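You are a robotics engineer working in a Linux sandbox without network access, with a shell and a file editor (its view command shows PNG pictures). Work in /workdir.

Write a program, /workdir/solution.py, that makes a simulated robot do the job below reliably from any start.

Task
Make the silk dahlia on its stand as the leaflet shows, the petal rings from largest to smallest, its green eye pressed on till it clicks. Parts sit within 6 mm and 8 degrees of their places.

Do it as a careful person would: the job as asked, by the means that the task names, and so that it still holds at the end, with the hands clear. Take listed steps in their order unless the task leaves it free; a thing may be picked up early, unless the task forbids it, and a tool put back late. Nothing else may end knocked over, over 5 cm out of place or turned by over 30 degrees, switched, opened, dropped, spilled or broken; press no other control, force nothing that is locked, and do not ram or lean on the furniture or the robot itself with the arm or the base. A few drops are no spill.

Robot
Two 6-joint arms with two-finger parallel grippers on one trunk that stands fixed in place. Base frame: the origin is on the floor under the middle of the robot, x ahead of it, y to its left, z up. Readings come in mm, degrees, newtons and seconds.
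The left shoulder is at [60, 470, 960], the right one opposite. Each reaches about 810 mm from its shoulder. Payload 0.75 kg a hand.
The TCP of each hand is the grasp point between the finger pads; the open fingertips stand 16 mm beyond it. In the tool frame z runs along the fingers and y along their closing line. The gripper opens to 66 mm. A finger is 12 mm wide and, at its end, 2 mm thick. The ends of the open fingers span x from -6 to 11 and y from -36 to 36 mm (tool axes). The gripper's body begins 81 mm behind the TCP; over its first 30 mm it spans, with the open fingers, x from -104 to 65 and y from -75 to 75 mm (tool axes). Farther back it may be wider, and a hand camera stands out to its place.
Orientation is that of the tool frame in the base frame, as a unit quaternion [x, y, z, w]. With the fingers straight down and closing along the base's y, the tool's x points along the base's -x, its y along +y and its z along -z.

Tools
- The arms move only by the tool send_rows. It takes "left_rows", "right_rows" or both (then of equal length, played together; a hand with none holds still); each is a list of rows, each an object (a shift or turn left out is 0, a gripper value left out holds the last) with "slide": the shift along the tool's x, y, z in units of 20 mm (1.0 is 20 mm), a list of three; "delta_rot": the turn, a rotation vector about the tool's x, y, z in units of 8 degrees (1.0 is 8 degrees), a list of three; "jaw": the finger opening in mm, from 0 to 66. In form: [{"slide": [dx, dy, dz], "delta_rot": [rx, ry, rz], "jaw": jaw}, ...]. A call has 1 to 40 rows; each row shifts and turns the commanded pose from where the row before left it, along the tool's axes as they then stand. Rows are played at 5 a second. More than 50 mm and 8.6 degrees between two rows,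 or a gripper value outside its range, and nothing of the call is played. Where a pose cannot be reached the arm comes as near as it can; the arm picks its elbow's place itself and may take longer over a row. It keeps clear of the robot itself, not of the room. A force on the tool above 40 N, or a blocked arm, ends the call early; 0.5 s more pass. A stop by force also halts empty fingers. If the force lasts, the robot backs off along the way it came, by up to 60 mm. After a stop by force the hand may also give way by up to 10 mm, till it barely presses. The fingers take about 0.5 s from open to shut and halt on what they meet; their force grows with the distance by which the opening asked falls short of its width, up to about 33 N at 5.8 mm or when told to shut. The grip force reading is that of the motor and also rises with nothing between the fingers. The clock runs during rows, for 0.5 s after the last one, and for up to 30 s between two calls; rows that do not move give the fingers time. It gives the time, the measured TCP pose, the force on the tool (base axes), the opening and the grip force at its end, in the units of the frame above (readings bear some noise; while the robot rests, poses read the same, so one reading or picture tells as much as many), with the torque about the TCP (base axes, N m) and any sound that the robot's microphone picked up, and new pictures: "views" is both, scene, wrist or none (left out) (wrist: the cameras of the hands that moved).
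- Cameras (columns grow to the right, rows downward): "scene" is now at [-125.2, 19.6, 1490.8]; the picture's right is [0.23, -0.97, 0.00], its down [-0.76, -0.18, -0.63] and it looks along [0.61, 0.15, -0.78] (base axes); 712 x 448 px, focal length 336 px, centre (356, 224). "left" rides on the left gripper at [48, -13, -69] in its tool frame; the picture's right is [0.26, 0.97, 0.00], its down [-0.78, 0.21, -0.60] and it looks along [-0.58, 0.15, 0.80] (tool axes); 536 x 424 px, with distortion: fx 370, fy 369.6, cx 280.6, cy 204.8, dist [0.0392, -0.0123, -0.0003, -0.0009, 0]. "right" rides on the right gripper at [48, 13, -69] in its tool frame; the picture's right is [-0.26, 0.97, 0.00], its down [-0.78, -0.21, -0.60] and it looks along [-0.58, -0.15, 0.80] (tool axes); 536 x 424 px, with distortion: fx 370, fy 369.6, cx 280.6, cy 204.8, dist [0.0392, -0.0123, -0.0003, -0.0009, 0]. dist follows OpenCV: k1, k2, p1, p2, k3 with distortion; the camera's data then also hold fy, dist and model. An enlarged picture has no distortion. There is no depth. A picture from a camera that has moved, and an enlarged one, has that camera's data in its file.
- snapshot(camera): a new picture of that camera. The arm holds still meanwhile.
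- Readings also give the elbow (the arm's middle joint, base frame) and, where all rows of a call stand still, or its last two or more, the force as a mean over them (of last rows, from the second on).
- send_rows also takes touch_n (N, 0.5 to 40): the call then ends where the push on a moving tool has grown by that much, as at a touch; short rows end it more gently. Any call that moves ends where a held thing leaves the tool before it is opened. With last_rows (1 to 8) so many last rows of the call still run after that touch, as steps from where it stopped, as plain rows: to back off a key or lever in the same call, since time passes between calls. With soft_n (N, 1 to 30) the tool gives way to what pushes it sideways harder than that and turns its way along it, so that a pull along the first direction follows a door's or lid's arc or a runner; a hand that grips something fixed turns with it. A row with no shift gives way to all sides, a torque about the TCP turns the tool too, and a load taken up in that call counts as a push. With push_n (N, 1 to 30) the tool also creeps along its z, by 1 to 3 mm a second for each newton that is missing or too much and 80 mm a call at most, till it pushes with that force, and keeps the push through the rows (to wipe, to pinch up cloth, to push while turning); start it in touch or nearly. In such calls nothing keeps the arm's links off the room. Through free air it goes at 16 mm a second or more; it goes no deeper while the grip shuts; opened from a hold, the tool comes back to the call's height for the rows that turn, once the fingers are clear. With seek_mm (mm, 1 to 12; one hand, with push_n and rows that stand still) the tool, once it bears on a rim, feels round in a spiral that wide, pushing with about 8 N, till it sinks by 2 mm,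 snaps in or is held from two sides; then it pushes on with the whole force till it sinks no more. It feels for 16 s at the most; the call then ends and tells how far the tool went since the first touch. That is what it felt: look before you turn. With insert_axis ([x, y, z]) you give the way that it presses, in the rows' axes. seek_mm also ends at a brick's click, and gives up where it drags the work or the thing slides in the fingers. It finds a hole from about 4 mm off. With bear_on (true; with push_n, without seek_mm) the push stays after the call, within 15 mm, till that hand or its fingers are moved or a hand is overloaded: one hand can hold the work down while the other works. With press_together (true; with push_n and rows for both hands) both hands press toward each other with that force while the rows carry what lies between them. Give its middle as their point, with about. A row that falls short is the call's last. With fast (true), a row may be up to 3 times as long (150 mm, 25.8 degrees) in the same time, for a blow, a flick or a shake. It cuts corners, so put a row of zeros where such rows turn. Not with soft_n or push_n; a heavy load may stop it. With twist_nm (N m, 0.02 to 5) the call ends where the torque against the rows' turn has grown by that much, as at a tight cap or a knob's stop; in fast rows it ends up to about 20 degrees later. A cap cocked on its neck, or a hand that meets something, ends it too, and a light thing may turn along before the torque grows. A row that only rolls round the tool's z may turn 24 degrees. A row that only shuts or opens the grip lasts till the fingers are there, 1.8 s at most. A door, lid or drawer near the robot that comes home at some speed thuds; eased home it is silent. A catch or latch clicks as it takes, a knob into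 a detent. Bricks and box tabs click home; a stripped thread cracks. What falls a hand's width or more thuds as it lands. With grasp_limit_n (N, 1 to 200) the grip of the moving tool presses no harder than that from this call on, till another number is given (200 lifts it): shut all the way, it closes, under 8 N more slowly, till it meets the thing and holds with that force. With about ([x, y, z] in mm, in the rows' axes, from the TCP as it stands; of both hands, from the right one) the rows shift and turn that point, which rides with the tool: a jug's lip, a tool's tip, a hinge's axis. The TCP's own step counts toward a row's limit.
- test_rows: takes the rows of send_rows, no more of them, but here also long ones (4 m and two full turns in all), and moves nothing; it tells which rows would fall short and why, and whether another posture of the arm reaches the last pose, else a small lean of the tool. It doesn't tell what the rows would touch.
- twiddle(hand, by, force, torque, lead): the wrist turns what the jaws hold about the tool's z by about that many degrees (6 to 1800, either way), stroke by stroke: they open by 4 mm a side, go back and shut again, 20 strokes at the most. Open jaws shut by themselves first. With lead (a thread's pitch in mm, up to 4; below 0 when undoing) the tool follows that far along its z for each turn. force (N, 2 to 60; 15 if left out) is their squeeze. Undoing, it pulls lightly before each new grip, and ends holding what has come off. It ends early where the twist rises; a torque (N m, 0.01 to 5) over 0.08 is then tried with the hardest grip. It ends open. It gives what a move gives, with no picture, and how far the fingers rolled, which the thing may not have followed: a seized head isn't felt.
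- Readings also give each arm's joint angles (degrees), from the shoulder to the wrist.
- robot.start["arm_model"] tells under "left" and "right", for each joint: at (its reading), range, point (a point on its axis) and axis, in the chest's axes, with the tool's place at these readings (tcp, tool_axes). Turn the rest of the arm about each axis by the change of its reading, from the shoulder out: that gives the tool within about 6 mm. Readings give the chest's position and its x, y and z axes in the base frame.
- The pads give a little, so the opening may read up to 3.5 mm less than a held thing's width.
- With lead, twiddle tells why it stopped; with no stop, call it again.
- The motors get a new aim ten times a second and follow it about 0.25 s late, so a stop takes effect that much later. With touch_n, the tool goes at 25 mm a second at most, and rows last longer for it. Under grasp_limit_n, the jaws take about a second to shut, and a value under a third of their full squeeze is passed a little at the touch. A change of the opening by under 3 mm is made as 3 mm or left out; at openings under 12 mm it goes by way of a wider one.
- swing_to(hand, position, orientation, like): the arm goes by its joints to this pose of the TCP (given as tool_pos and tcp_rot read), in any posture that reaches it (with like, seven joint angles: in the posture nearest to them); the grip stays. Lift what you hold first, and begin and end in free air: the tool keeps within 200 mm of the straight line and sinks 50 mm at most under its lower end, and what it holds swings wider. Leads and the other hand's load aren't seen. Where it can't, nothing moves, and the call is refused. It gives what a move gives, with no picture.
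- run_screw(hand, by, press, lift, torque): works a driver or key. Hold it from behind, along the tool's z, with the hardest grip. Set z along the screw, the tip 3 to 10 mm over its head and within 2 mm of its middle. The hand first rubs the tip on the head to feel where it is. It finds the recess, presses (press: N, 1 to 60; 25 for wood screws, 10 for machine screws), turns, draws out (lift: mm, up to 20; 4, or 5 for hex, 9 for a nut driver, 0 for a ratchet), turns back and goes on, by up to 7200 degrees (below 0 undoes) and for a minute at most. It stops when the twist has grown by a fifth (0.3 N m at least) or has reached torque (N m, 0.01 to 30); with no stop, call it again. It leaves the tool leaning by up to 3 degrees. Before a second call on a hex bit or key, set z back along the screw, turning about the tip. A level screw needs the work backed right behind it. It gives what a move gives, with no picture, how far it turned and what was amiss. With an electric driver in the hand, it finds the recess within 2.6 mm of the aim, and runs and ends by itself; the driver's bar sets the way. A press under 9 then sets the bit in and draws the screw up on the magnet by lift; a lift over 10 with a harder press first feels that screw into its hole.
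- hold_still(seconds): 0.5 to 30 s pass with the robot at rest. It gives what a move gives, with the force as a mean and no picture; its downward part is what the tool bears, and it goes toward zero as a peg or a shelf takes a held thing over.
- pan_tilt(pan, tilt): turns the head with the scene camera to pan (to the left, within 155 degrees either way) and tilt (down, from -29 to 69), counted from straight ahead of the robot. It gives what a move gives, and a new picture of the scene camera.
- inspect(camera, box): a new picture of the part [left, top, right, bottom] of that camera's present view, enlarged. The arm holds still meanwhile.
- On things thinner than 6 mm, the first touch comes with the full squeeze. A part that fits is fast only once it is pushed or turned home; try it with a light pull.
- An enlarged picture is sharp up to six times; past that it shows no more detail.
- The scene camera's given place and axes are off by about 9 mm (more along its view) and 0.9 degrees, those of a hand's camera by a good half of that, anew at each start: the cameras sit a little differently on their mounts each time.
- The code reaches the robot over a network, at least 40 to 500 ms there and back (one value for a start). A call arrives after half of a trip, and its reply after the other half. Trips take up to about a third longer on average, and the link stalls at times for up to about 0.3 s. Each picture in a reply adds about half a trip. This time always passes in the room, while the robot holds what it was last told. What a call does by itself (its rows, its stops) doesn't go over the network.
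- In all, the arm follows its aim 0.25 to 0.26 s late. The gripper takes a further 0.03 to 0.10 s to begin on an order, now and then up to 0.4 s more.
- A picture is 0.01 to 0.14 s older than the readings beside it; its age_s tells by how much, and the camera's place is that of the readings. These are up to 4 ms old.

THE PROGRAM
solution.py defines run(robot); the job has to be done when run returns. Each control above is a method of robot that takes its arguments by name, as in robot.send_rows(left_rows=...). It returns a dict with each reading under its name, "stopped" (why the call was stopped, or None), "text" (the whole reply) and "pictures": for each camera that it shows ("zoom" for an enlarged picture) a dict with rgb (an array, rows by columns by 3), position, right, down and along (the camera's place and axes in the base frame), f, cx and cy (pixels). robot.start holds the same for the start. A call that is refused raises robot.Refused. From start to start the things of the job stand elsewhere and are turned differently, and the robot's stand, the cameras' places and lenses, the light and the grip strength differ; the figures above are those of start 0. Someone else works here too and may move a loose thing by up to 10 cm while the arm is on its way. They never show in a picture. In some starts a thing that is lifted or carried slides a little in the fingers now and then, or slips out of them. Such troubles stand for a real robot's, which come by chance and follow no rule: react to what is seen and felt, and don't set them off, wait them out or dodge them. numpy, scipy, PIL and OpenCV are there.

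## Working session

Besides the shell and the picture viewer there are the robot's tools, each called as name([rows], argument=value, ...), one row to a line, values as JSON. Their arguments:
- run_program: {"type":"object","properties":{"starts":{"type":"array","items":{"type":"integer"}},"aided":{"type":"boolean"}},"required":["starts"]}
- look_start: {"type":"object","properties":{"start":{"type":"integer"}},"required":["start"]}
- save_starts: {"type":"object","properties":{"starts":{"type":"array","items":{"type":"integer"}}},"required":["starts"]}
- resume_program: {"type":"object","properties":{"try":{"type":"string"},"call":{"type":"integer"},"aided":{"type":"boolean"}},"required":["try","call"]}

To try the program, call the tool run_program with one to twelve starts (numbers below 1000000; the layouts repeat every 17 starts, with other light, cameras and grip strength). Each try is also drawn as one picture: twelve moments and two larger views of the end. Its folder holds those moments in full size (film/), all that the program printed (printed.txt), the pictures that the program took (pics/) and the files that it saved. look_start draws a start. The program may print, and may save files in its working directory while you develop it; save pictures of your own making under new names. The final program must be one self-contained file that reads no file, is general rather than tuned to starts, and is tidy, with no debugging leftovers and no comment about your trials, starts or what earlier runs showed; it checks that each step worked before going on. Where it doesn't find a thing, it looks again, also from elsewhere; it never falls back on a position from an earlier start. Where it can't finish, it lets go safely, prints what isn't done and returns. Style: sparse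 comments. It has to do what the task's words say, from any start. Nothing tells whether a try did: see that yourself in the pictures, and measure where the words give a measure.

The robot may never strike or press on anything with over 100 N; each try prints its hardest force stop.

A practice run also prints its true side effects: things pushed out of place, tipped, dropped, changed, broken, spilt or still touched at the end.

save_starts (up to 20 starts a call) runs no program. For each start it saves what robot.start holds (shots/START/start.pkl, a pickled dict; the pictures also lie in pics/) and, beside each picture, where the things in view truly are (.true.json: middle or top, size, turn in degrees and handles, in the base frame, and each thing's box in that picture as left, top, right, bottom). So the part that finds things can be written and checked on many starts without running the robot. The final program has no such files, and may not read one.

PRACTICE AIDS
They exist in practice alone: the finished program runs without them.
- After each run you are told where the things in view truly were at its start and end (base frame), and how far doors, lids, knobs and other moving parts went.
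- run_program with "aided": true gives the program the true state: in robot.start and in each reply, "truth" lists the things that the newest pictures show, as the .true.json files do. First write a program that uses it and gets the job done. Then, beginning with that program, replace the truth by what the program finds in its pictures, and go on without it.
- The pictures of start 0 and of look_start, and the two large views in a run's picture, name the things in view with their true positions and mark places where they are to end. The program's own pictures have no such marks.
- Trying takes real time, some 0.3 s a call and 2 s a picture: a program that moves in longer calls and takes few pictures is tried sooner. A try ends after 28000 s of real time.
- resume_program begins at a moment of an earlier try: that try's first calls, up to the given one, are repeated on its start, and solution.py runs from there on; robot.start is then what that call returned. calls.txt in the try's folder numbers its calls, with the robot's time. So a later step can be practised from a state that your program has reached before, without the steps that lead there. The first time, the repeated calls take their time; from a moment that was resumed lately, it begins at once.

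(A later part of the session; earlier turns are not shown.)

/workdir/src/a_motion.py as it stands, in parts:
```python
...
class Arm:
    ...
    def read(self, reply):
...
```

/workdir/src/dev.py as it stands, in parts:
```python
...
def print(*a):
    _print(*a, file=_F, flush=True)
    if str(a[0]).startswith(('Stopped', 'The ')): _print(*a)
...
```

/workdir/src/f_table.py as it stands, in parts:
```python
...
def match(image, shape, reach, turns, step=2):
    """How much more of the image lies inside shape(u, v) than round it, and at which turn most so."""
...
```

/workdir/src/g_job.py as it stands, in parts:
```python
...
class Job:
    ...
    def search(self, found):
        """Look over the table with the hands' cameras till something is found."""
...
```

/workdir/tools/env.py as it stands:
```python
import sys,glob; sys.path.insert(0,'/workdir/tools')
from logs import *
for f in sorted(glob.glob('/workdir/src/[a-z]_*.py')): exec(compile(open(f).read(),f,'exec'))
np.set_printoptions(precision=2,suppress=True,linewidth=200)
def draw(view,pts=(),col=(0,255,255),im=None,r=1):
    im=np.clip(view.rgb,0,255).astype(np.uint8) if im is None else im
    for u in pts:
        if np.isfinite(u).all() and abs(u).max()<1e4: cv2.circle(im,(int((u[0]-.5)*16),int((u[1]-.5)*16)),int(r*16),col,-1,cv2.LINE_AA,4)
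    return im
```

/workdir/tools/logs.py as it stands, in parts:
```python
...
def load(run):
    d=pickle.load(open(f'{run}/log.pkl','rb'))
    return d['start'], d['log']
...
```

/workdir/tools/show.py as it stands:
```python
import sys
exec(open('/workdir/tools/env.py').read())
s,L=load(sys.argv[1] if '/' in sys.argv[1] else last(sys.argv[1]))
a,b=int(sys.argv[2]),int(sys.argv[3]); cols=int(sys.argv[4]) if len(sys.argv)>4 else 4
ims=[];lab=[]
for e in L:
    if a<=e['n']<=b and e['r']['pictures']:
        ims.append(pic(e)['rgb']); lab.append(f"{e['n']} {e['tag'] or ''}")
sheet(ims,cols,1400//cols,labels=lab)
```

```bash
cd /workdir; grep -A70 "put_on \['62" runs/069_start184/notes.txt | cut -c1-220; grep span runs/069*/notes.txt | cut -c1-80
```

```text
== put_on ['62 mm ring']
  [550]    view [10.78 -0.48 -3.33] tilt 10 34 mark 0.89
  [553]    view [10.94 -0.34 -3.42] tilt 35 35 mark 0.86
  [564] at [ 0.02 -0.23 -0.05] up 0.0 [-2.6 -3.6  0.7] tilt 34 lean 39
  [566] in hand [-3.63  0.16 25.35] moved 0.6 turned 0.2 lean 38.4 side -0.5 seen 37.9 -1.4 mark 0.89 60.7
  [568] in hand [-3.63  0.24 25.1 ] moved 0.3 turned 1.0 lean 38.4 side -1.5 seen 38.1 -2.2 mark 0.86 60.7
  [569] HEARD thud
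  [569] STOP stopped in row 12 (right hand): the held thing left the tool; the commanded pose is now the measured one
  [569] TROUBLE stopped in row 12 (right hand): the held thing left the tool; the commanded pose is now the measured one
  [586] top 62 mm ring dz 17.1 miss 2.6 share 0.48
  [591] top 62 mm ring dz -8.2 miss 0.5 share 0.77
  [596] top 62 mm ring dz 1.1 miss 4.4 share 0.53
  [601] top 62 mm ring dz -8.1 miss 0.4 share 0.64
  [609]    view [ 4.68 -2.12 19.3 ] tilt 14 13 mark 0.99
  [612]    view [ 4.13 -1.86 19.19] tilt 13 61 mark 0.99
  [630] at [ 0.11 -0.03 -0.65] up 0.6 [-1.4 -1.8  2.2] tilt 13 lean 39
  [631] TROUBLE the 62 mm ring is not in the fingers
  [653]    view [ 4.46 -2.13 19.52] tilt 15 13 mark 1.00
  [656]    view [ 4.18 -1.97 19.58] tilt 13 61 mark 1.00
  [670] at [-1.14  0.2   2.05] up -2.3 [ 0.1 -0.7  0.9] tilt 13 lean 33
  [680] at [-0.14  0.16  0.12] up -0.2 [-1.9 -2.9  0.7] tilt 13 lean 33
  [681] TROUBLE the 62 mm ring is not in the fingers
  [699] NOTE stand moved [-22.02  -3.57   0.  ] [ 0.44 -0.8   0.  ]
  [705]    view [ 5.31 -1.53 19.18] tilt 14 20 mark 1.00
  [709]    view [ 6.16 -0.92 18.7 ] tilt 14 61 mark 0.95
  [723] at [-0.56  0.58  0.57] up -0.7 [-2.5  2.8  1.4] tilt 14 lean 21
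  [724] TROUBLE the 62 mm ring is not in the fingers
  [746]    view [ 4.52 -2.07 19.35] tilt 9 18 mark 1.00
  [749]    view [ 4.01 -2.15 19.29] tilt 13 61 mark 1.00
  [759] at [-0.39  0.21  0.08] up -0.3 [-2.2 -2.7  2. ] tilt 11 lean 39
  [760] TROUBLE the 62 mm ring is not in the fingers
  [782]    view [ 4.65 -2.34 19.28] tilt 13 14 mark 1.00
  [785]    view [ 4.06 -2.06 19.42] tilt 13 61 mark 1.00
  [795] at [ 0.26 -0.82  0.89] up -0.5 [-2.3 -1.6  2.9] tilt 13 lean 39
  [796] TROUBLE the 62 mm ring is not in the fingers
  [818]    view [ 4.42 -1.92 19.71] tilt 14 13 mark 1.00
  [821]    view [ 4.43 -1.89 19.2 ] tilt 13 62 mark 1.00
  [831] at [-1.02 -0.25 -0.34] up -0.4 [-2.1 -3.   2.3] tilt 14 lean 39
  [832] TROUBLE the 62 mm ring is not in the fingers
  [853]    view [ 5.65 -1.45 19.14] tilt 14 22 mark 0.98
  [857]    view [ 6.14 -1.18 18.58] tilt 14 64 mark 1.00
  [869] at [-0.3   0.26 -0.76] up 0.5 [-2.3  3.4  1.2] tilt 14 lean 27
  [870] TROUBLE the 62 mm ring is not in the fingers
  [892]    view [ 4.6  -1.97 19.55] tilt 14 15 mark 1.00
  [895]    view [ 3.96 -1.92 19.36] tilt 13 61 mark 1.00
  [905] at [-0.62 -0.38  0.57] up -0.8 [-1.4 -2.4  0.3] tilt 13 lean 39
  [906] TROUBLE the 62 mm ring is not in the fingers
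  [928]    view [ 4.71 -1.71 19.33] tilt 9 16 mark 0.97
  [931]    view [ 4.26 -1.91 19.41] tilt 13 60 mark 1.00
  [941] at [-0.23  0.16 -0.07] up -0.1 [-2.6 -3.8  1. ] tilt 14 lean 39
  [942] TROUBLE the 62 mm ring is not in the fingers
Stopped, as the 62 mm ring is not in the fingers. Not in place: 62 mm ring, 48 mm ring, stamen crown, eye.
END calls 950 cpu 127
rss 524
runs/069_start178/notes.txt:  [354] span 124 114.0
runs/069_start178/notes.txt:  [404] span 110 102.0
runs/069_start178/notes.txt:  [458] span 96 88.0
runs/069_start178/notes.txt:  [504] span 82 76.0
runs/069_start179/notes.txt:  [352] span 124 114.0
runs/069_start179/notes.txt:  [401] span 110 102.0
runs/069_start179/notes.txt:  [449] span 96 90.0
runs/069_start179/notes.txt:  [503] span 82 76.0
runs/069_start180/notes.txt:  [364] span 124 114.0
runs/069_start180/notes.txt:  [413] span 110 102.0
runs/069_start180/notes.txt:  [464] span 96 89.5
runs/069_start180/notes.txt:  [516] span 82 76.0
runs/069_start181/notes.txt:  [343] span 124 114.0
runs/069_start181/notes.txt:  [399] span 110 102.0
runs/069_start181/notes.txt:  [429] span 110 102.0
runs/069_start181/notes.txt:  [480] span 96 88.0
runs/069_start181/notes.txt:  [532] span 82 76.0
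runs/069_start183/notes.txt:  [337] span 124 114.0
runs/069_start183/notes.txt:  [389] span 110 102.0
runs/069_start183/notes.txt:  [439] span 96 90.0
runs/069_start183/notes.txt:  [489] span 82 76.0
runs/069_start184/notes.txt:  [345] span 124 114.0
runs/069_start184/notes.txt:  [394] span 110 102.0
runs/069_start184/notes.txt:  [443] span 96 89.5
runs/069_start184/notes.txt:  [498] span 82 76.0
runs/069_start190/notes.txt:  [400] span 124 115.10000000000001
runs/069_start190/notes.txt:  [449] span 110 102.0
runs/069_start190/notes.txt:  [502] span 96 88.0
runs/069_start190/notes.txt:  [552] span 82 76.0
runs/069_start191/notes.txt:  [337] span 124 114.0
runs/069_start191/notes.txt:  [391] span 110 102.0
runs/069_start191/notes.txt:  [442] span 96 89.5
runs/069_start191/notes.txt:  [489] span 82 76.0
```

```bash
cd /workdir; python3 tools/tr.py runs/069_start184 540 700 ring 62 2>&1 | head -30; cat tools/tr.py; python3 tools/show.py runs/069_start184 600 632 4
```

```text
540 l [404.6, 70.0, 973.7] w 60.1 0.0 [6.5, -6.1, 0.6]  ([303, -124, 756], 34)
541 inspect ([303, -124, 756], 34)
542 l [272.4, 463.4, 1095.7] w 60.1 0.1 [1.8, -0.1, 1.9]  ([303, -124, 756], 34)
543 r [414.7, 18.3, 949.0] w 59.4 0.0 [-3.8, -4.0, -0.2]  ([303, -124, 756], 34)
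544 inspect ([303, -124, 756], 34)
545 r [397.6, 33.5, 964.9] w 59.4 0.1 [4.3, 7.0, 0.2]  ([303, -124, 756], 34)
546 r [383.6, 60.6, 994.5] w 59.4 0.1 [0.5, -0.5, 0.9]  ([303, -124, 756], 34)
547 inspect ([303, -124, 756], 34)
548 r [269.2, -109.6, 859.6] w 59.4 0.1 [0.7, -0.6, 1.8]  ([303, -124, 756], 34)
549 inspect ([303, -124, 756], 34)
550 inspect ([303, -124, 756], 34)
551 r [276.4, -95.8, 820.0] w 59.4 0.1 [-0.5, -1.5, 1.3]  ([303, -124, 756], 34)
552 inspect ([303, -124, 756], 34)
553 inspect ([303, -124, 756], 34)
554 r [272.3, -112.5, 820.1] w 66.0 0.3 [0.7, 0.2, 1.5]  ([303, -124, 756], 34)
555 r [285.9, -112.7, 798.2] w 66.0 0.1 [-2.1, -3.4, 1.3]  ([303, -124, 756], 34)
556 inspect ([303, -124, 756], 34)
557 r [290.9, -114.0, 793.5] w 66.0 0.0 [-1.3, -3.4, 2.2]  ([303, -124, 756], 34)
558 r [292.7, -114.5, 790.5] w 66.0 0.1 [-1.8, -3.5, 1.7]  ([303, -124, 756], 34)
559 r [294.5, -114.0, 790.0] w 66.0 0.1 [-0.3, -2.6, 0.8]  ([303, -124, 756], 34)
560 r [295.9, -114.5, 788.9] w 66.0 0.0 [-1.3, -2.0, 1.8]  ([303, -124, 756], 34)
561 r [296.4, -114.5, 784.8] w 66.0 0.0 [-2.5, -3.3, 1.7]  ([303, -124, 756], 34)
562 r [298.6, -115.9, 783.6] w 66.0 0.0 [-2.3, -3.9, 1.1]  ([303, -124, 756], 34)
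563 r [301.2, -114.7, 780.8] w 66.0 0.0 [-1.7, -2.6, 1.4]  ([303, -124, 756], 34)
564 r [302.3, -115.6, 778.2] w 66.0 0.0 [-2.6, -3.6, 0.7]  ([303, -124, 756], 34)
565 r [303.1, -115.7, 777.9] w 60.7 8.0 [-2.3, -3.8, 3.9]  ([303, -124, 756], 34)
566 inspect ([303, -124, 756], 34)
567 r [295.8, -115.1, 803.8] w 60.7 7.8 [2.5, 4.0, -2.9]  ([295, -123, 782], 34)
568 inspect ([295, -123, 782], 34)
569 r [303.5, -102.8, 1024.3] w 37.3 0.0 [0.7, 0.4, 0.0] thud ([310, -132, 761], 166)
# tr.py RUN from to name [hand]: truth of a thing with the hand's readings
import sys; sys.path.insert(0,'/workdir/tools')
from logs import *
s,L=load(sys.argv[1]); a,b=int(sys.argv[2]),int(sys.argv[3]); name=sys.argv[4]; size=int(sys.argv[5]) if len(sys.argv)>5 else None
for e in L[a-1:b]:
    r=e['r']; h='left' if 'left_rows' in e['args'] else 'right'
    T=[(t['centre'],t.get('tilt')) for t in r.get('truth',[]) if name in t['name'] and (size is None or t['size'][0]==size)]
    if e['call']=='send_rows': print(e['n'],h[0],r[h+'_tool_pos'],'w',r[h+'_gripper_width'],r[h+'_grasp_force'],r[h+'_contact_force'],r.get('heard') or '',*[str(t).replace('.0','') for t in T])
    else: print(e['n'],e['call'],*[str(t).replace('.0','') for t in T])
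```

```bash
cd /workdir; ls runs | wc -l; ls runs | sed 's/_.*//' | uniq -c | tail -30 | tr '\n' ' '; echo; grep -l "left the tool" runs/*/notes.txt | wc -l; for f in $(grep -l "thud" runs/0[4-6]*/notes.txt); do awk -v f=$f '/^==/{s=$0} /HEARD.*thud/{print f, s, $1}' $f; done | sed 's/runs.//; s/.notes.txt//' | grep -v "^062\|^066\|^067"; df -h /workdir | tail -1
```

```text
178
      2 038       6 039       6 040       8 041       8 042       8 043       6 044       5 045      12 046       5 047       6 048       8 049       8 050       8 051       2 052       1 053       1 054       1 055       1 056       1 057       1 058       1 059       8 060       8 061       8 062       8 063       8 064       8 065       8 068       8 069 
14
040_start23 == put_on ['eye'] [702]
042_start34 == put_on ['124 mm ring'] [396]
044_start78 == put_on ['96 mm ring'] [453]
044_start78 == put_on ['eye'] [769]
046_start91 == put_on ['stamen crown'] [686]
047_start95 == set_stem [] [141]
048_start85 == set_stem [] [167]
050_start111 == put_on ['stamen crown'] [688]
060_start129 == put_on ['stamen crown'] [787]
065_start164 == put_on ['first leaf collar'] [224]
068_start174 == put_on ['124 mm ring'] [366]
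068_start177 == put_on ['first leaf collar'] [235]
069_start184 == put_on ['62 mm ring'] [569]
/dev/vda        252G   19G   63G  23% /
```

```bash
cd /workdir; cat src/b_plan.py src/e_hand.py; cat tools/drop.py; cat src/dev.py
```

```text
TABLE = 740.0
BOARD, STAND_TOP = TABLE + 8, TABLE + 40
AREA = (200, 1000), (-650, 660)
PARK = np.array([0, -35, 115, 0, 90, 0.0])
# The hand as balls in tool axes: x, y, z, radius.
HAND_BALLS = np.array(
    [(0, s * y, z, r) for s in (-1, 1) for y, z, r in ((20, -25, 19), (24, -52, 28), (28, -90, 28), (58, -90, 26))]
    + [(52, 0, -76, 27), (-84, 12, -112, 26), (-84, -12, -112, 26), (-50, 0, -115, 24), (0, 0, -92, 30),
       (0, 0, -130, 38), (0, 0, -165, 38), (0, 0, -200, 42)], float)
OPEN_FINGERS = np.array([(0, 0, 8, 8), (0, -32, 8, 9), (0, 32, 8, 9), (0, -38, -15, 14), (0, 38, -15, 14)], float)
NOTHING = np.zeros((0, 4))


def gap_to(points, posts):
    """Distance from points to upright posts (x, y, radius, top); below zero inside."""
    gap = np.full(points.shape[:-1], np.inf)
    for x, y, radius, top in posts:
        aside, above = norm(points[..., :2] - [x, y]) - radius, points[..., 2] - top
        gap = np.minimum(gap, np.hypot(np.maximum(aside, 0), np.maximum(above, 0)) + np.minimum(np.maximum(aside, above), 0))
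    return gap


def body(arm, q, load):
    """Centres and radii of the balls that make up the forearm, the hand and its load."""
    elbow, wrist, tcp, R = arm.chain(np.atleast_2d(q))
    balls = np.vstack([HAND_BALLS, load])
    hand = tcp[:, None] + np.einsum("nij,kj->nki", R, balls[:, :3])
    links = wrist[:, None] + (elbow - wrist)[:, None] * np.linspace(0.15, 1, 6)[:, None]
    return np.concatenate([hand, links], 1), np.r_[balls[:, 3], [38] * 6]


def shadow(hand):
    """An arm as posts for the other one to keep off."""
    points, radii = body(hand, hand.q, hand.load_balls())
    return [(x, y, radius + 10, z + radius + 10) for (x, y, z), radius in zip(points[0], radii)]


def clearance(arm, q, posts, load):
    """Least gap between the arm with its load and the table, the wall, the robot's platform or the posts."""
    points, radii = body(arm, q, load)
    x, y, z = np.moveaxis(points, -1, 0)
    platform = np.hypot(np.maximum(x - 180, 0), np.maximum(z - 836, 0))
    gap = np.min([z - BOARD, y - AREA[1][0], platform, gap_to(points, [*posts, (*arm.shoulder[:2], 75, 1000)])], 0)
    return (gap - radii).min(1)


def rate_poses(arm, p, R, posts, load):
    """Joint angles and a cost for each pose; the cost is infinite where it can't be used."""
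    q = arm.ik(p, R)
    gap, margin = clearance(arm, q, posts, load), arm.margin(q)
    cost = (np.maximum(25 - gap, 0) / 8) ** 2 + (np.maximum(14 - margin, 0) / 5) ** 2
    cost += (np.maximum(32 - q[:, 4], 0) / 7) ** 2 + (q[:, 3] / 70) ** 2
    return q, np.where((gap > 3) & (margin > 0) & (q[:, 4] > 12), cost, np.inf)


def route(arm, goal, posts, load):
    """A path of joint angles to the goal that keeps off the posts, by lifting the hand or else by tucking the arm in."""
    def lifted(q, height):
        p, R = arm.fk(q)
        path = [q]
        for z in np.arange(p[2] + 30, height + 30, 30):
            for pull in (0, 15, 30, 60):
                spot = np.r_[p[:2], min(z, height)] - heading(q[0]) * pull
                step = arm.ik(spot, R, path[-1])
                if arm.margin(step) > 0 and step[2] > min(q[2], 28):
                    p = spot
                    path.append(step)
                    break
        return path

    ends = arm.fk(np.array([arm.q, goal]))[0]
    tight = clearance(arm, [arm.q, goal], posts, load)
    best = None
    for tuck, height in itertools.product((0, 0.3, 0.7), (0, 830, 880, 930, 970, 1000, 1030, 1060, 1100, 1150)):
        rise, fall = lifted(arm.q, height), lifted(goal, height)[::-1]
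        turns = [q + tuck * (PARK - q) * [0, 1, 1, 0, 0, 0] for q in (rise[-1], fall[0]) if tuck]
        corners = [rise[-1], *turns, fall[0]]
        path = np.array([*rise[1:], *(q for pair in zip(corners, corners[1:]) for q in arm.arc(*pair)), *fall[1:]])
        dense = np.linspace(np.vstack([arm.q, path[:-1]]), path, 4)[1:].reshape(-1, 6)
        tcp = arm.fk(dense)[0]
        away = norm(tcp[:, None, :2] - ends[:, :2])
        spare = clearance(arm, dense, posts, load) - np.minimum((tight + 0.5 * away).min(1) - 4, 25)
        spare = min(spare.min(), (tcp[:, 2] - np.minimum((ends[:, 2] + away).min(1) - 5, 825)).min())
        if best is None or spare > best[0] + 1:
            best = spare, path
        if spare >= 0:
            break
    return best[1]


def finger_corners(width, side):
    """One finger, from the middle of the fingertips: its end, and a section 18 mm farther back."""
    y = width / 2 + 0.05
    corners = [(5, y, 0), (-5, y, 0), (-5, y + 1.6, 0), (5, y + 1.6, 0),
               (7.9, y + 2.05, -18), (-11.9, y + 2.05, -18), (-11.9, y + 10.85, -18), (7.9, y + 10.85, -18)]
    return np.array(corners) * [1, side, 1]


class Hand(Arm):
    """An arm with its camera."""

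    def __init__(self, robot, hand):
        super().__init__(robot, hand)
        first = View(robot.start["pictures"][hand])
        self.lens = first.f, first.middle, first.size
        self.mount = np.array([47.8, -12.64 * self.side, -69.45]), Rotation.from_matrix(first.axes @ self.R).as_matrix()
        self.bias = first.eye - self.p - self.R @ self.mount[0]
        self.tip = np.array([3.3, 0.0, 17.5])
        self.load = self.held = self.view = None
        self.forget()

    def forget(self):
        self.seat, self.sightings = self.mount, []
        self.correct(np.zeros(6))

    def release(self, jaw):
        self.unload()
        self.load = None
        self.grip(jaw)

    def parking(self):
        """Out of the way; with a load farther from the shoulder."""
        return PARK + [0, 25, -25, 0, 0, 0] if self.load else PARK

    def before_camera(self, distance):
        """A point that the camera sees just above the fingertips."""
        return self.seat[0] + unit(self.tip - self.seat[0] + [8, 0, 0]) * distance

    def load_balls(self):
        if self.load is None:
            return OPEN_FINGERS
        top, axis = self.held
        if self.load.name == "stem":
            return np.array([[*(top - axis * depth), 7] for depth in range(0, 179, 22)])
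        end = top - axis * self.load.length
        return np.c_[np.vstack([circle(end, axis, self.load.size / 2 * k, 12) for k in (0.05, 0.5, 1)]), np.full(36, 3)]

    def camera(self):
        return Camera(self.p + self.R @ self.seat[0], self.seat[1] @ self.R.T, *self.lens)

    def look(self, points, border=0.0):
        box = self.camera().box(points, border)
        view = View(self.robot.inspect(camera=self.hand, box=box)["pictures"]["zoom"])
        R = Rotation.from_matrix(view.axes.T @ self.mount[1]).as_matrix()
        view.bias = view.eye - R @ self.mount[0] - self.told[0]
        self.locate(view.eye - R @ self.mount[0], R)
        camera = self.camera()
        view.eye, view.axes, self.view = camera.eye, camera.axes, view
        return view

    def fit_errors(self, seen):
        """Fit the joints' offsets and the camera's seat to all sightings of one point; gives its place and scatter."""
        self.sightings.append((self.motors, self.view.axes @ (seen - self.view.eye)))
        motors, point = (np.array(column) for column in zip(*self.sightings))
        spread = np.array([0.01, 0.5, 0.5, 3, 2, 3, 4, 4, 5, 0.6, 0.6, 0.6, 1])
        ray, far = unit(point), norm(point) / 150

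        def places(x):
            p, R = self.fk(motors + x[:6])
            axes = R @ (self.mount[1] @ turn(x[9:12])).T
            seen = p + R @ (self.mount[0] + x[6:9]) + np.einsum("nij,nj->ni", axes, point * (1 + x[12] / 100 * far[:, None]))
            return seen, axes

        def errors(x):
            seen, axes = places(x)
            miss = np.einsum("nji,nj->ni", axes, seen - x[13:])
            return np.r_[across(miss, ray).ravel() / 0.2, np.sum(miss * ray, 1) / (0.5 * far ** 2), x[:13] / spread]

        x = np.r_[np.zeros(13), places(np.zeros(13))[0][0]]
        x = least_squares(errors, least_squares(errors, x).x, loss="soft_l1").x
        self.seat = self.mount[0] + x[6:9], self.mount[1] @ turn(x[9:12])
        self.correct(x[:6])
        return x[13:], 0.2 * np.sort(norm(errors(x)[:3 * len(point)].reshape(-1, 3)))[-2:][0]

    def find_fingertips(self):
        def finger_lines(view, tip, axis):
            return np.vstack([hull_lines(view, finger_corners(view.jaw, side) + tip, 4, 0.7) for side in (-1, 1)])

        views = []
        for jaw in (60, 16):
            self.send([], jaw, rest=4)
            ends = np.vstack([finger_corners(jaw, side)[:4] for side in (-1, 1)]) + self.tip
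            view = self.look(self.p + ends @ self.R.T, 10)
            view.eye, view.axes, view.jaw = self.seat[0], self.seat[1], self.width
            views.append(view)
        self.grip(60)
        tip, _, share = fit_shape(views, finger_lines, self.tip, UP, (20, 12, 6, 3, 2), (3, 0.01))
        print('tip', self.hand, tip, share)  # dev
        if share > 0.4 and norm(tip - self.tip) < 5:
            self.tip = tip


def viewing_poses(hand, target, posts, count):
    """Unlike postures from which the hand's camera sees the target."""
    rng = np.random.default_rng(0)
    R = np.array([leaning(UP, heading(rng.uniform(0, 360)), rng.uniform(0, 50)) for _ in range(1500)])
    R = turn(rng.normal(0, 6, (len(R), 3))) @ R
    ray = unit(unit(hand.tip - hand.seat[0]) + rng.uniform(-0.1, 0.1, (len(R), 3)) + [0.12, 0, 0.08])
    p = target - np.einsum("nij,nj->ni", R, hand.seat[0] + ray * rng.uniform(135, 210, (len(R), 1)))
    q, cost = rate_poses(hand, p, R, posts, OPEN_FINGERS)
    q = q[(cost < 2.5) & (np.einsum("nj,nj->n", R[:, 2], ray) < -0.78)]
    weighted = q * [3, 2, 1.5, 1.5, 1.5, 0.5]
    chosen = [np.argmin(norm(weighted - np.median(weighted, 0)))]
    while len(chosen) < count:
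        chosen.append(np.argmax(norm(weighted[:, None] - weighted[chosen]).min(1)))
    order = [chosen.pop(0)]
    while chosen:
        order.append(chosen.pop(np.argmin(norm(q[chosen] - q[order[-1]]))))
    return q[order]


def finger_cloud(width):
    """Points along both fingers, from the middle of the fingertips."""
    corners = np.array([finger_corners(width, side) for side in (-1, 1)])
    return np.linspace(corners[:, :4], corners[:, :4] + 2.5 * (corners[:, 4:] - corners[:, :4]), 7).reshape(-1, 3)


class Head:
    """The scene camera."""

    def __init__(self, robot):
        self.robot = robot
        self.whole = View(robot.pan_tilt(pan=0, tilt=50)["pictures"]["scene"])
        self.fix = np.eye(3)

    def camera(self):
        return Camera(self.whole.eye, self.whole.axes @ self.fix.T, self.whole.f, self.whole.middle, self.whole.size)

    def zoom(self, box):
        view = View(self.robot.inspect(camera="scene", box=[float(edge) for edge in box])["pictures"]["zoom"])
        view.axes = view.axes @ self.fix.T
        return view

    def tiles(self):
        """Enlarged pictures that cover the table."""
        pixels = self.camera().project(np.array([(x, y, TABLE) for x in AREA[0] for y in AREA[1]]))
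        low, high = np.maximum(pixels.min(0), 0), np.minimum(pixels.max(0), self.whole.size)
        half = self.whole.size / 8
        spots = [np.linspace(a + h, b - h, int(np.ceil((b - a) / (1.95 * h)))) for a, b, h in zip(low, high, half)]
        return [self.zoom([x - half[0], y - half[1], x + half[0], y + half[1]]) for x in spots[0] for y in spots[1]]

    def correct(self, seen, true):
        self.fix = turn_onto(seen - self.whole.eye, true - self.whole.eye) @ self.fix


import random as _random
_follow = Arm.follow
_doomed = set(_random.sample(range(12), 2))
_names = ["stem"] + [p.name for p in leaflet_parts()]
def follow(self, path, jaw=None, **options):
    part = getattr(self, 'load', None)
    if part and _names.index(part.name) in _doomed and len(path) > 6 and norm(self.fk(np.array(path)[-1])[0] - self.p) > 90:
        _doomed.discard(_names.index(part.name))
        k = _random.randint(1, len(path))
        _follow(self, path[:k], jaw)
        note('NOTE DROP', part.name, self.p)
        self.grip(min(self.width + 9, 66)); self.grip(0)
        raise Trouble("test drop")
    return _follow(self, path, jaw, **options)
Arm.follow = follow


import pickle as _pickle, traceback as _tb, time as _time
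class Spy:
    def __init__(s, robot):
        s._r = robot; s.start = robot.start; s.Refused = robot.Refused; s.log = []; s.tag = None; s.n = 0; s.truth = {}
        s.t = 0
    def __getattr__(s, name):
        f = getattr(s._r, name)
        def call(**k):
            s.n += 1
            r = f(**k)
            e = {a: b for a, b in r.items() if a not in ('pictures', 'arm_model')}
            e['pictures'] = {c: {**{a: b for a, b in p.items() if a != 'rgb'}, 'png': cv2.imencode('.jpg', p['rgb'][..., ::-1], [cv2.IMWRITE_JPEG_QUALITY, 96, cv2.IMWRITE_JPEG_SAMPLING_FACTOR, cv2.IMWRITE_JPEG_SAMPLING_FACTOR_444])[1]} for c, p in (r.get('pictures') or {}).items()}
            s.t = r.get('t', s.t)
            if r.get('heard'): print('  [%d] HEARD' % s.n, r['heard'])
            if r.get('stopped'): print('  [%d] STOP' % s.n, r['stopped'])
            s.log.append(dict(n=s.n, call=name, args=k, tag=s.tag, r=e))
            return r
        return call
    def save(s):
        _pickle.dump(dict(start=s.start, log=s.log), open('log.pkl', 'wb'))
np.set_printoptions(precision=2, suppress=True, linewidth=200)
_F = open('notes.txt', 'w')
_print = print
def print(*a):
    _print(*a, file=_F, flush=True)
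    if str(a[0]).startswith(('Stopped', 'The ')): _print(*a)
def note(*a): print('  [%d]' % SPY.n, *a)
_run = run
def run(robot):
    global SPY
    SPY = Spy(robot)
    try:
        _run(SPY)
    except Exception:
        print(_tb.format_exc()); _print(_tb.format_exc()[-300:])
    SPY.save()
    print('END calls', SPY.n, 'cpu', round(_time.process_time()))
_fs = find_shape
def find_shape(view, guess, axes, shape, *a, **k):
    out = _fs(view, guess, axes, shape, *a, **k)
    if 'SPY' in globals() and shape.__name__ != 'eye_lines':
        SPY.log[-1].setdefault('shape', []).append((shape.__name__, view.eye, view.axes, guess, axes, [x for x in a if not callable(x)], out))
    return out
_fb = find_bore
def find_bore(view, *a):
    out = _fb(view, *a)
    if 'SPY' in globals(): SPY.log[-1].setdefault('bore', []).append((view.eye, view.axes, a, out))
    return out
_run2 = run
def run(robot):
    import resource
    _run2(robot)
    print('rss', resource.getrusage(resource.RUSAGE_SELF).ru_maxrss // 1024)
```

```bash
cd /workdir; cat tools/logs.py; cat > tools/drops.py <<'E'
# drops.py PREFIX...: every time a part's truth shows it fell from a hand
import sys,glob,re; sys.path.insert(0,'/workdir/tools')
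from logs import *
for pre in sys.argv[1:]:
  for d in sorted(glob.glob(f'/workdir/runs/{pre}*')):
    try: txt=open(d+'/notes.txt').read()
    except: continue
    if not re.search('thud|left the tool|NOTE DROP|not in the fingers',txt): continue
    step=None; ev=[]
    for l in txt.split('\n'):
        if l.startswith('=='): step=l
        m=re.match(r'\s*\[(\d+)\] (HEARD.*thud|STOP.*left the tool|NOTE DROP|TROUBLE.*not in the fingers)',l)
        if m and (not ev or int(m[1])>ev[-1][0]+3): ev.append((int(m[1]),step,m[2][:12]))
    try: s,L=load(d)
    except Exception as x: print(d,'nolog'); continue
    for n,step,why in ev[:3]:
        e=L[n-1]; prev=[x for x in L[:n-1] if x['call']=='send_rows'][-1]
        h='left' if 'left_rows' in (e['args'] if e['call']=='send_rows' else prev['args']) else 'right'
        name=re.search(r"\['(.*)'\]",step); name=name[1] if name else 'stem'
        size=int(name.split()[0]) if name[0].isdigit() else None
        key='ring' if size else name.split()[-1]
        T=None
        for x in L[n-1:n+40]:
            t=[(t['centre'],t.get('tilt')) for t in x['r'].get('truth',[]) if key in t['name'] and (size is None or t['size'][0]==size)]
            if t: T=t
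            if T and x['n']>n+6: break
        print(d[-12:],n,name,why,'from z',prev['r'][h+'_tool_pos'][2],'to',e['r'].get(h+'_tool_pos',[0,0,0])[2],T, 'FAIL' if 'Stopped' in txt else '')
E
python3 tools/drops.py 04 05 06 2>&1 | cut -c1-200
```

```text
import pickle, cv2, glob, numpy as np
def load(run):
    d=pickle.load(open(f'{run}/log.pkl','rb'))
    return d['start'], d['log']
def pic(e,cam=None):
    ps=e['r']['pictures']; p=dict(ps[cam] if cam else next(iter(ps.values())))
    p['rgb']=np.ascontiguousarray(cv2.imdecode(p['png'],1)[...,::-1]); return p
def last(start='*'): return sorted(glob.glob(f'runs/*_start{start}'))[-1]
def sheet(ims,cols=4,W=380,out='/tmp/m.png',labels=None):
    ims=[cv2.resize(m,(W,int(m.shape[0]*W/m.shape[1])),interpolation=cv2.INTER_AREA) for m in ims]
    H=max(m.shape[0] for m in ims); rows=(len(ims)+cols-1)//cols
    o=np.zeros((rows*H,cols*W,3),np.uint8)
    for i,m in enumerate(ims):
        if m.ndim==2: m=np.dstack([m]*3)
        o[(i//cols)*H:(i//cols)*H+m.shape[0],(i%cols)*W:(i%cols+1)*W]=m
        if labels: cv2.putText(o,str(labels[i]),((i%cols)*W+2,(i//cols)*H+12),0,.42,(0,255,255),1,cv2.LINE_AA)
    cv2.imwrite(out,o[...,::-1])
def plot(panels,out='/tmp/m.png',W=1400,H=300):
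    ims=[]
    for x,Y,name in panels:
        im=np.full((H,W,3),255,np.uint8); x=np.array(x,float); Y=np.array(Y,float).reshape(len(x),-1); lo,hi=Y.min(),Y.max()
        X=(40+(x-x.min())/np.ptp(x)*(W-50)).astype(int)
        for v in np.linspace(lo,hi,7):
            y=int(H-10-(v-lo)/(hi-lo)*(H-20)); cv2.line(im,(40,y),(W,y),(220,220,220)); cv2.putText(im,'%.1f'%v,(0,y+4),0,.4,(0,0,0))
        for k in range(0,len(x),max(1,len(x)//14)): cv2.putText(im,'%g'%x[k],(X[k],H-2),0,.4,(0,0,0))
        for k,c in zip(range(Y.shape[1]),[(0,0,255),(0,160,0),(255,0,0),(0,160,220),(200,0,200),(0,0,0)]):
            P=np.c_[X,(H-10-(Y[:,k]-lo)/(hi-lo)*(H-20)).astype(int)]
            cv2.polylines(im,[P],False,c,1,cv2.LINE_AA)
            for p in P: cv2.circle(im,tuple(map(int,p)),2,c,-1)
        cv2.putText(im,name,(60,14),0,.5,(0,0,0)); ims.append(im)
    cv2.imwrite(out,np.vstack(ims))
/040_start23 702 eye HEARD thud from z 968.8 to 995.2 [([650.0, -47.0, 773.0], 112)] FAIL
/041_start41 501 82 mm ring TROUBLE the  from z 760.0 to 760.3 [([354.0, 420.0, 753.0], 0)] FAIL
/042_start34 396 124 mm ring HEARD thud from z 789.3 to 997.4 [([657.0, 354.0, 756.0], 8)] FAIL
/043_start62 385 124 mm ring STOP stopped from z 790.4 to 877.2 [([599.0, 446.0, 753.0], 15)] 
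/043_start62 468 110 mm ring STOP stopped from z 798.3 to 895.2 [([384.0, 309.0, 758.0], 0)] 
/044_start78 453 96 mm ring HEARD thud from z 795.9 to 937.0 [([397.0, 473.0, 760.0], 0)] FAIL
/044_start78 769 eye HEARD thud,  from z 967.7 to 1110.3 [([398.0, -472.0, 1109.0], 46)] FAIL
/044_start86 763 eye STOP stopped from z 942.5 to 948.6 [([394.0, -19.0, 926.0], 7)] 
/045_start70 467 110 mm ring STOP stopped from z 939.9 to 934.9 [([486.0, 22.0, 870.0], 1)] FAIL
/046_start91 686 stamen crown HEARD thud from z 798.3 to 960.3 [([612.0, -66.0, 754.0], 90)] FAIL
/047_start85 167 stem TROUBLE the  from z 939.6 to 939.3 [([424.0, -57.0, 745.0], 92)] 
/047_start85 226 stem TROUBLE the  from z 762.8 to 762.9 [([424.0, -57.0, 745.0], 92)] 
/047_start87 176 stem TROUBLE the  from z 958.5 to 958.1 [([577.0, 107.0, 745.0], 92)] 
/047_start89 188 stem TROUBLE the  from z 963.8 to 960.0 [([376.0, 2.0, 773.0], 69)] 
/047_start92 139 stem TROUBLE the  from z 966.9 to 966.7 [([352.0, -1.0, 745.0], 93)] 
/047_start95 141 stem HEARD thud from z 964.6 to 962.8 [([358.0, 32.0, 745.0], 92)] 
/047_start95 435 stamen crown STOP stopped from z 793.5 to 811.2 [([512.0, -413.0, 747.0], 0)] 
/048_start85 167 stem HEARD thud,  from z 945.0 to 945.0 [([221.0, -330.0, 5.0], 92)] 
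/048_start87 142 stem TROUBLE the  from z 967.5 to 965.5 [([504.0, -93.0, 745.0], 92)] 
/048_start89 137 stem TROUBLE the  from z 957.1 to 957.1 [([362.0, 41.0, 745.0], 92)] 
/048_start89 189 stem TROUBLE the  from z 766.7 to 766.9 [([351.0, 44.0, 745.0], 92)] 
/048_start92 138 stem TROUBLE the  from z 962.8 to 962.8 [([353.0, 7.0, 745.0], 93)] 
/048_start95 173 stem TROUBLE the  from z 957.7 to 959.3 [([363.0, 58.0, 745.0], 92)] 
/048_start95 265 stem TROUBLE the  from z 764.3 to 764.3 [([379.0, 79.0, 745.0], 92)] 
/048_start96 136 stem TROUBLE the  from z 980.5 to 980.4 [([361.0, -89.0, 751.0], 84)] 
049_start105 653 stamen crown TROUBLE the  from z 767.0 to 767.0 [([560.0, -318.0, 755.0], 0)] 
050_start111 688 stamen crown HEARD thud from z 796.4 to 984.3 [([495.0, -104.0, 754.0], 90)] 
050_start116 549 82 mm ring STOP stopped from z 926.2 to 920.3 [([520.0, 596.0, 885.0], 4)] FAIL
051_start110 459 96 mm ring STOP stopped from z 985.7 to 999.8 [([478.0, -30.0, 898.0], 47)] FAIL
051_start118 430 124 mm ring STOP stopped from z 793.1 to 936.3 [([554.0, 270.0, 760.0], 15)] FAIL
060_start126 700 eye TROUBLE the  from z 793.5 to 794.1 [([640.0, -314.0, 755.0], 0)] 
060_start128 838 stamen crown TROUBLE the  from z 944.2 to 970.9 [([531.0, -498.0, 800.0], 61)] FAIL
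060_start128 940 stamen crown STOP stopped from z 990.9 to 972.8 [([444.0, -2.0, 913.0], 63)] FAIL
060_start129 787 stamen crown HEARD thud from z 969.3 to 981.6 [([428.0, 8.0, 747.0], 0)] FAIL
062_start139 552 82 mm ring NOTE DROP from z 796.6 to 955.5 [([539.0, 119.0, 753.0], 0)] 
062_start139 673 62 mm ring NOTE DROP from z 809.2 to 1026.0 [([491.0, 16.0, 900.0], 1)] 
062_start140 494 110 mm ring NOTE DROP from z 793.1 to 1002.9 [([307.0, 213.0, 758.0], 0)] 
062_start140 873 eye NOTE DROP from z 799.0 to 964.3 [([395.0, -89.0, 748.0], 86)] 
062_start141 305 calyx NOTE DROP from z 802.7 to 832.5 [([446.0, -244.0, 754.0], 0)] 
062_start141 544 96 mm ring NOTE DROP from z 793.0 to 955.2 [([463.0, 172.0, 760.0], 0)] 
062_start142 554 82 mm ring NOTE DROP from z 795.3 to 985.1 [([458.0, 168.0, 753.0], 0)] 
062_start142 731 48 mm ring NOTE DROP from z 796.7 to 917.4 [([628.0, -311.0, 752.0], 6)] 
062_start143 569 82 mm ring NOTE DROP from z 786.6 to 945.1 [([407.0, 364.0, 761.0], 0)] FAIL
062_start144 138 stem NOTE DROP from z 964.2 to 949.6 [([489.0, -131.0, 749.0], 86)] FAIL
062_start145 264 second leaf collar NOTE DROP from z 794.7 to 985.4 [([457.0, -10.0, 811.0], 1), ([286.0, -97.0, 749.0], 180)] 
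062_start145 385 calyx NOTE DROP from z 975.6 to 993.7 [([434.0, -78.0, 747.0], 5)] 
062_start146 500 96 mm ring NOTE DROP from z 796.6 to 936.2 [([393.0, 474.0, 760.0], 0)] 
062_start146 758 stamen crown NOTE DROP from z 795.7 to 918.0 [([462.0, -307.0, 755.0], 0)] 
065_start164 224 first leaf collar HEARD thud from z 909.9 to 908.8 [([510.0, -153.0, 757.0], 0), ([473.0, 110.0, 811.0], 1)] 
068_start174 366 124 mm ring HEARD thud from z 791.2 to 1022.6 [([505.0, 382.0, 754.0], 5)] FAIL
068_start177 235 first leaf collar HEARD thud from z 904.7 to 902.1 [([568.0, -197.0, 757.0], 0), ([415.0, 54.0, 811.0], 1)] 
069_start184 569 62 mm ring HEARD thud from z 803.8 to 1024.3 [([310.0, -132.0, 761.0], 166)] FAIL
069_start184 631 62 mm ring TROUBLE the  from z 800.2 to 799.4 [([310.0, -132.0, 761.0], 166)] FAIL
069_start184 681 62 mm ring TROUBLE the  from z 800.2 to 798.6 [([310.0, -132.0, 761.0], 166)] FAIL
```

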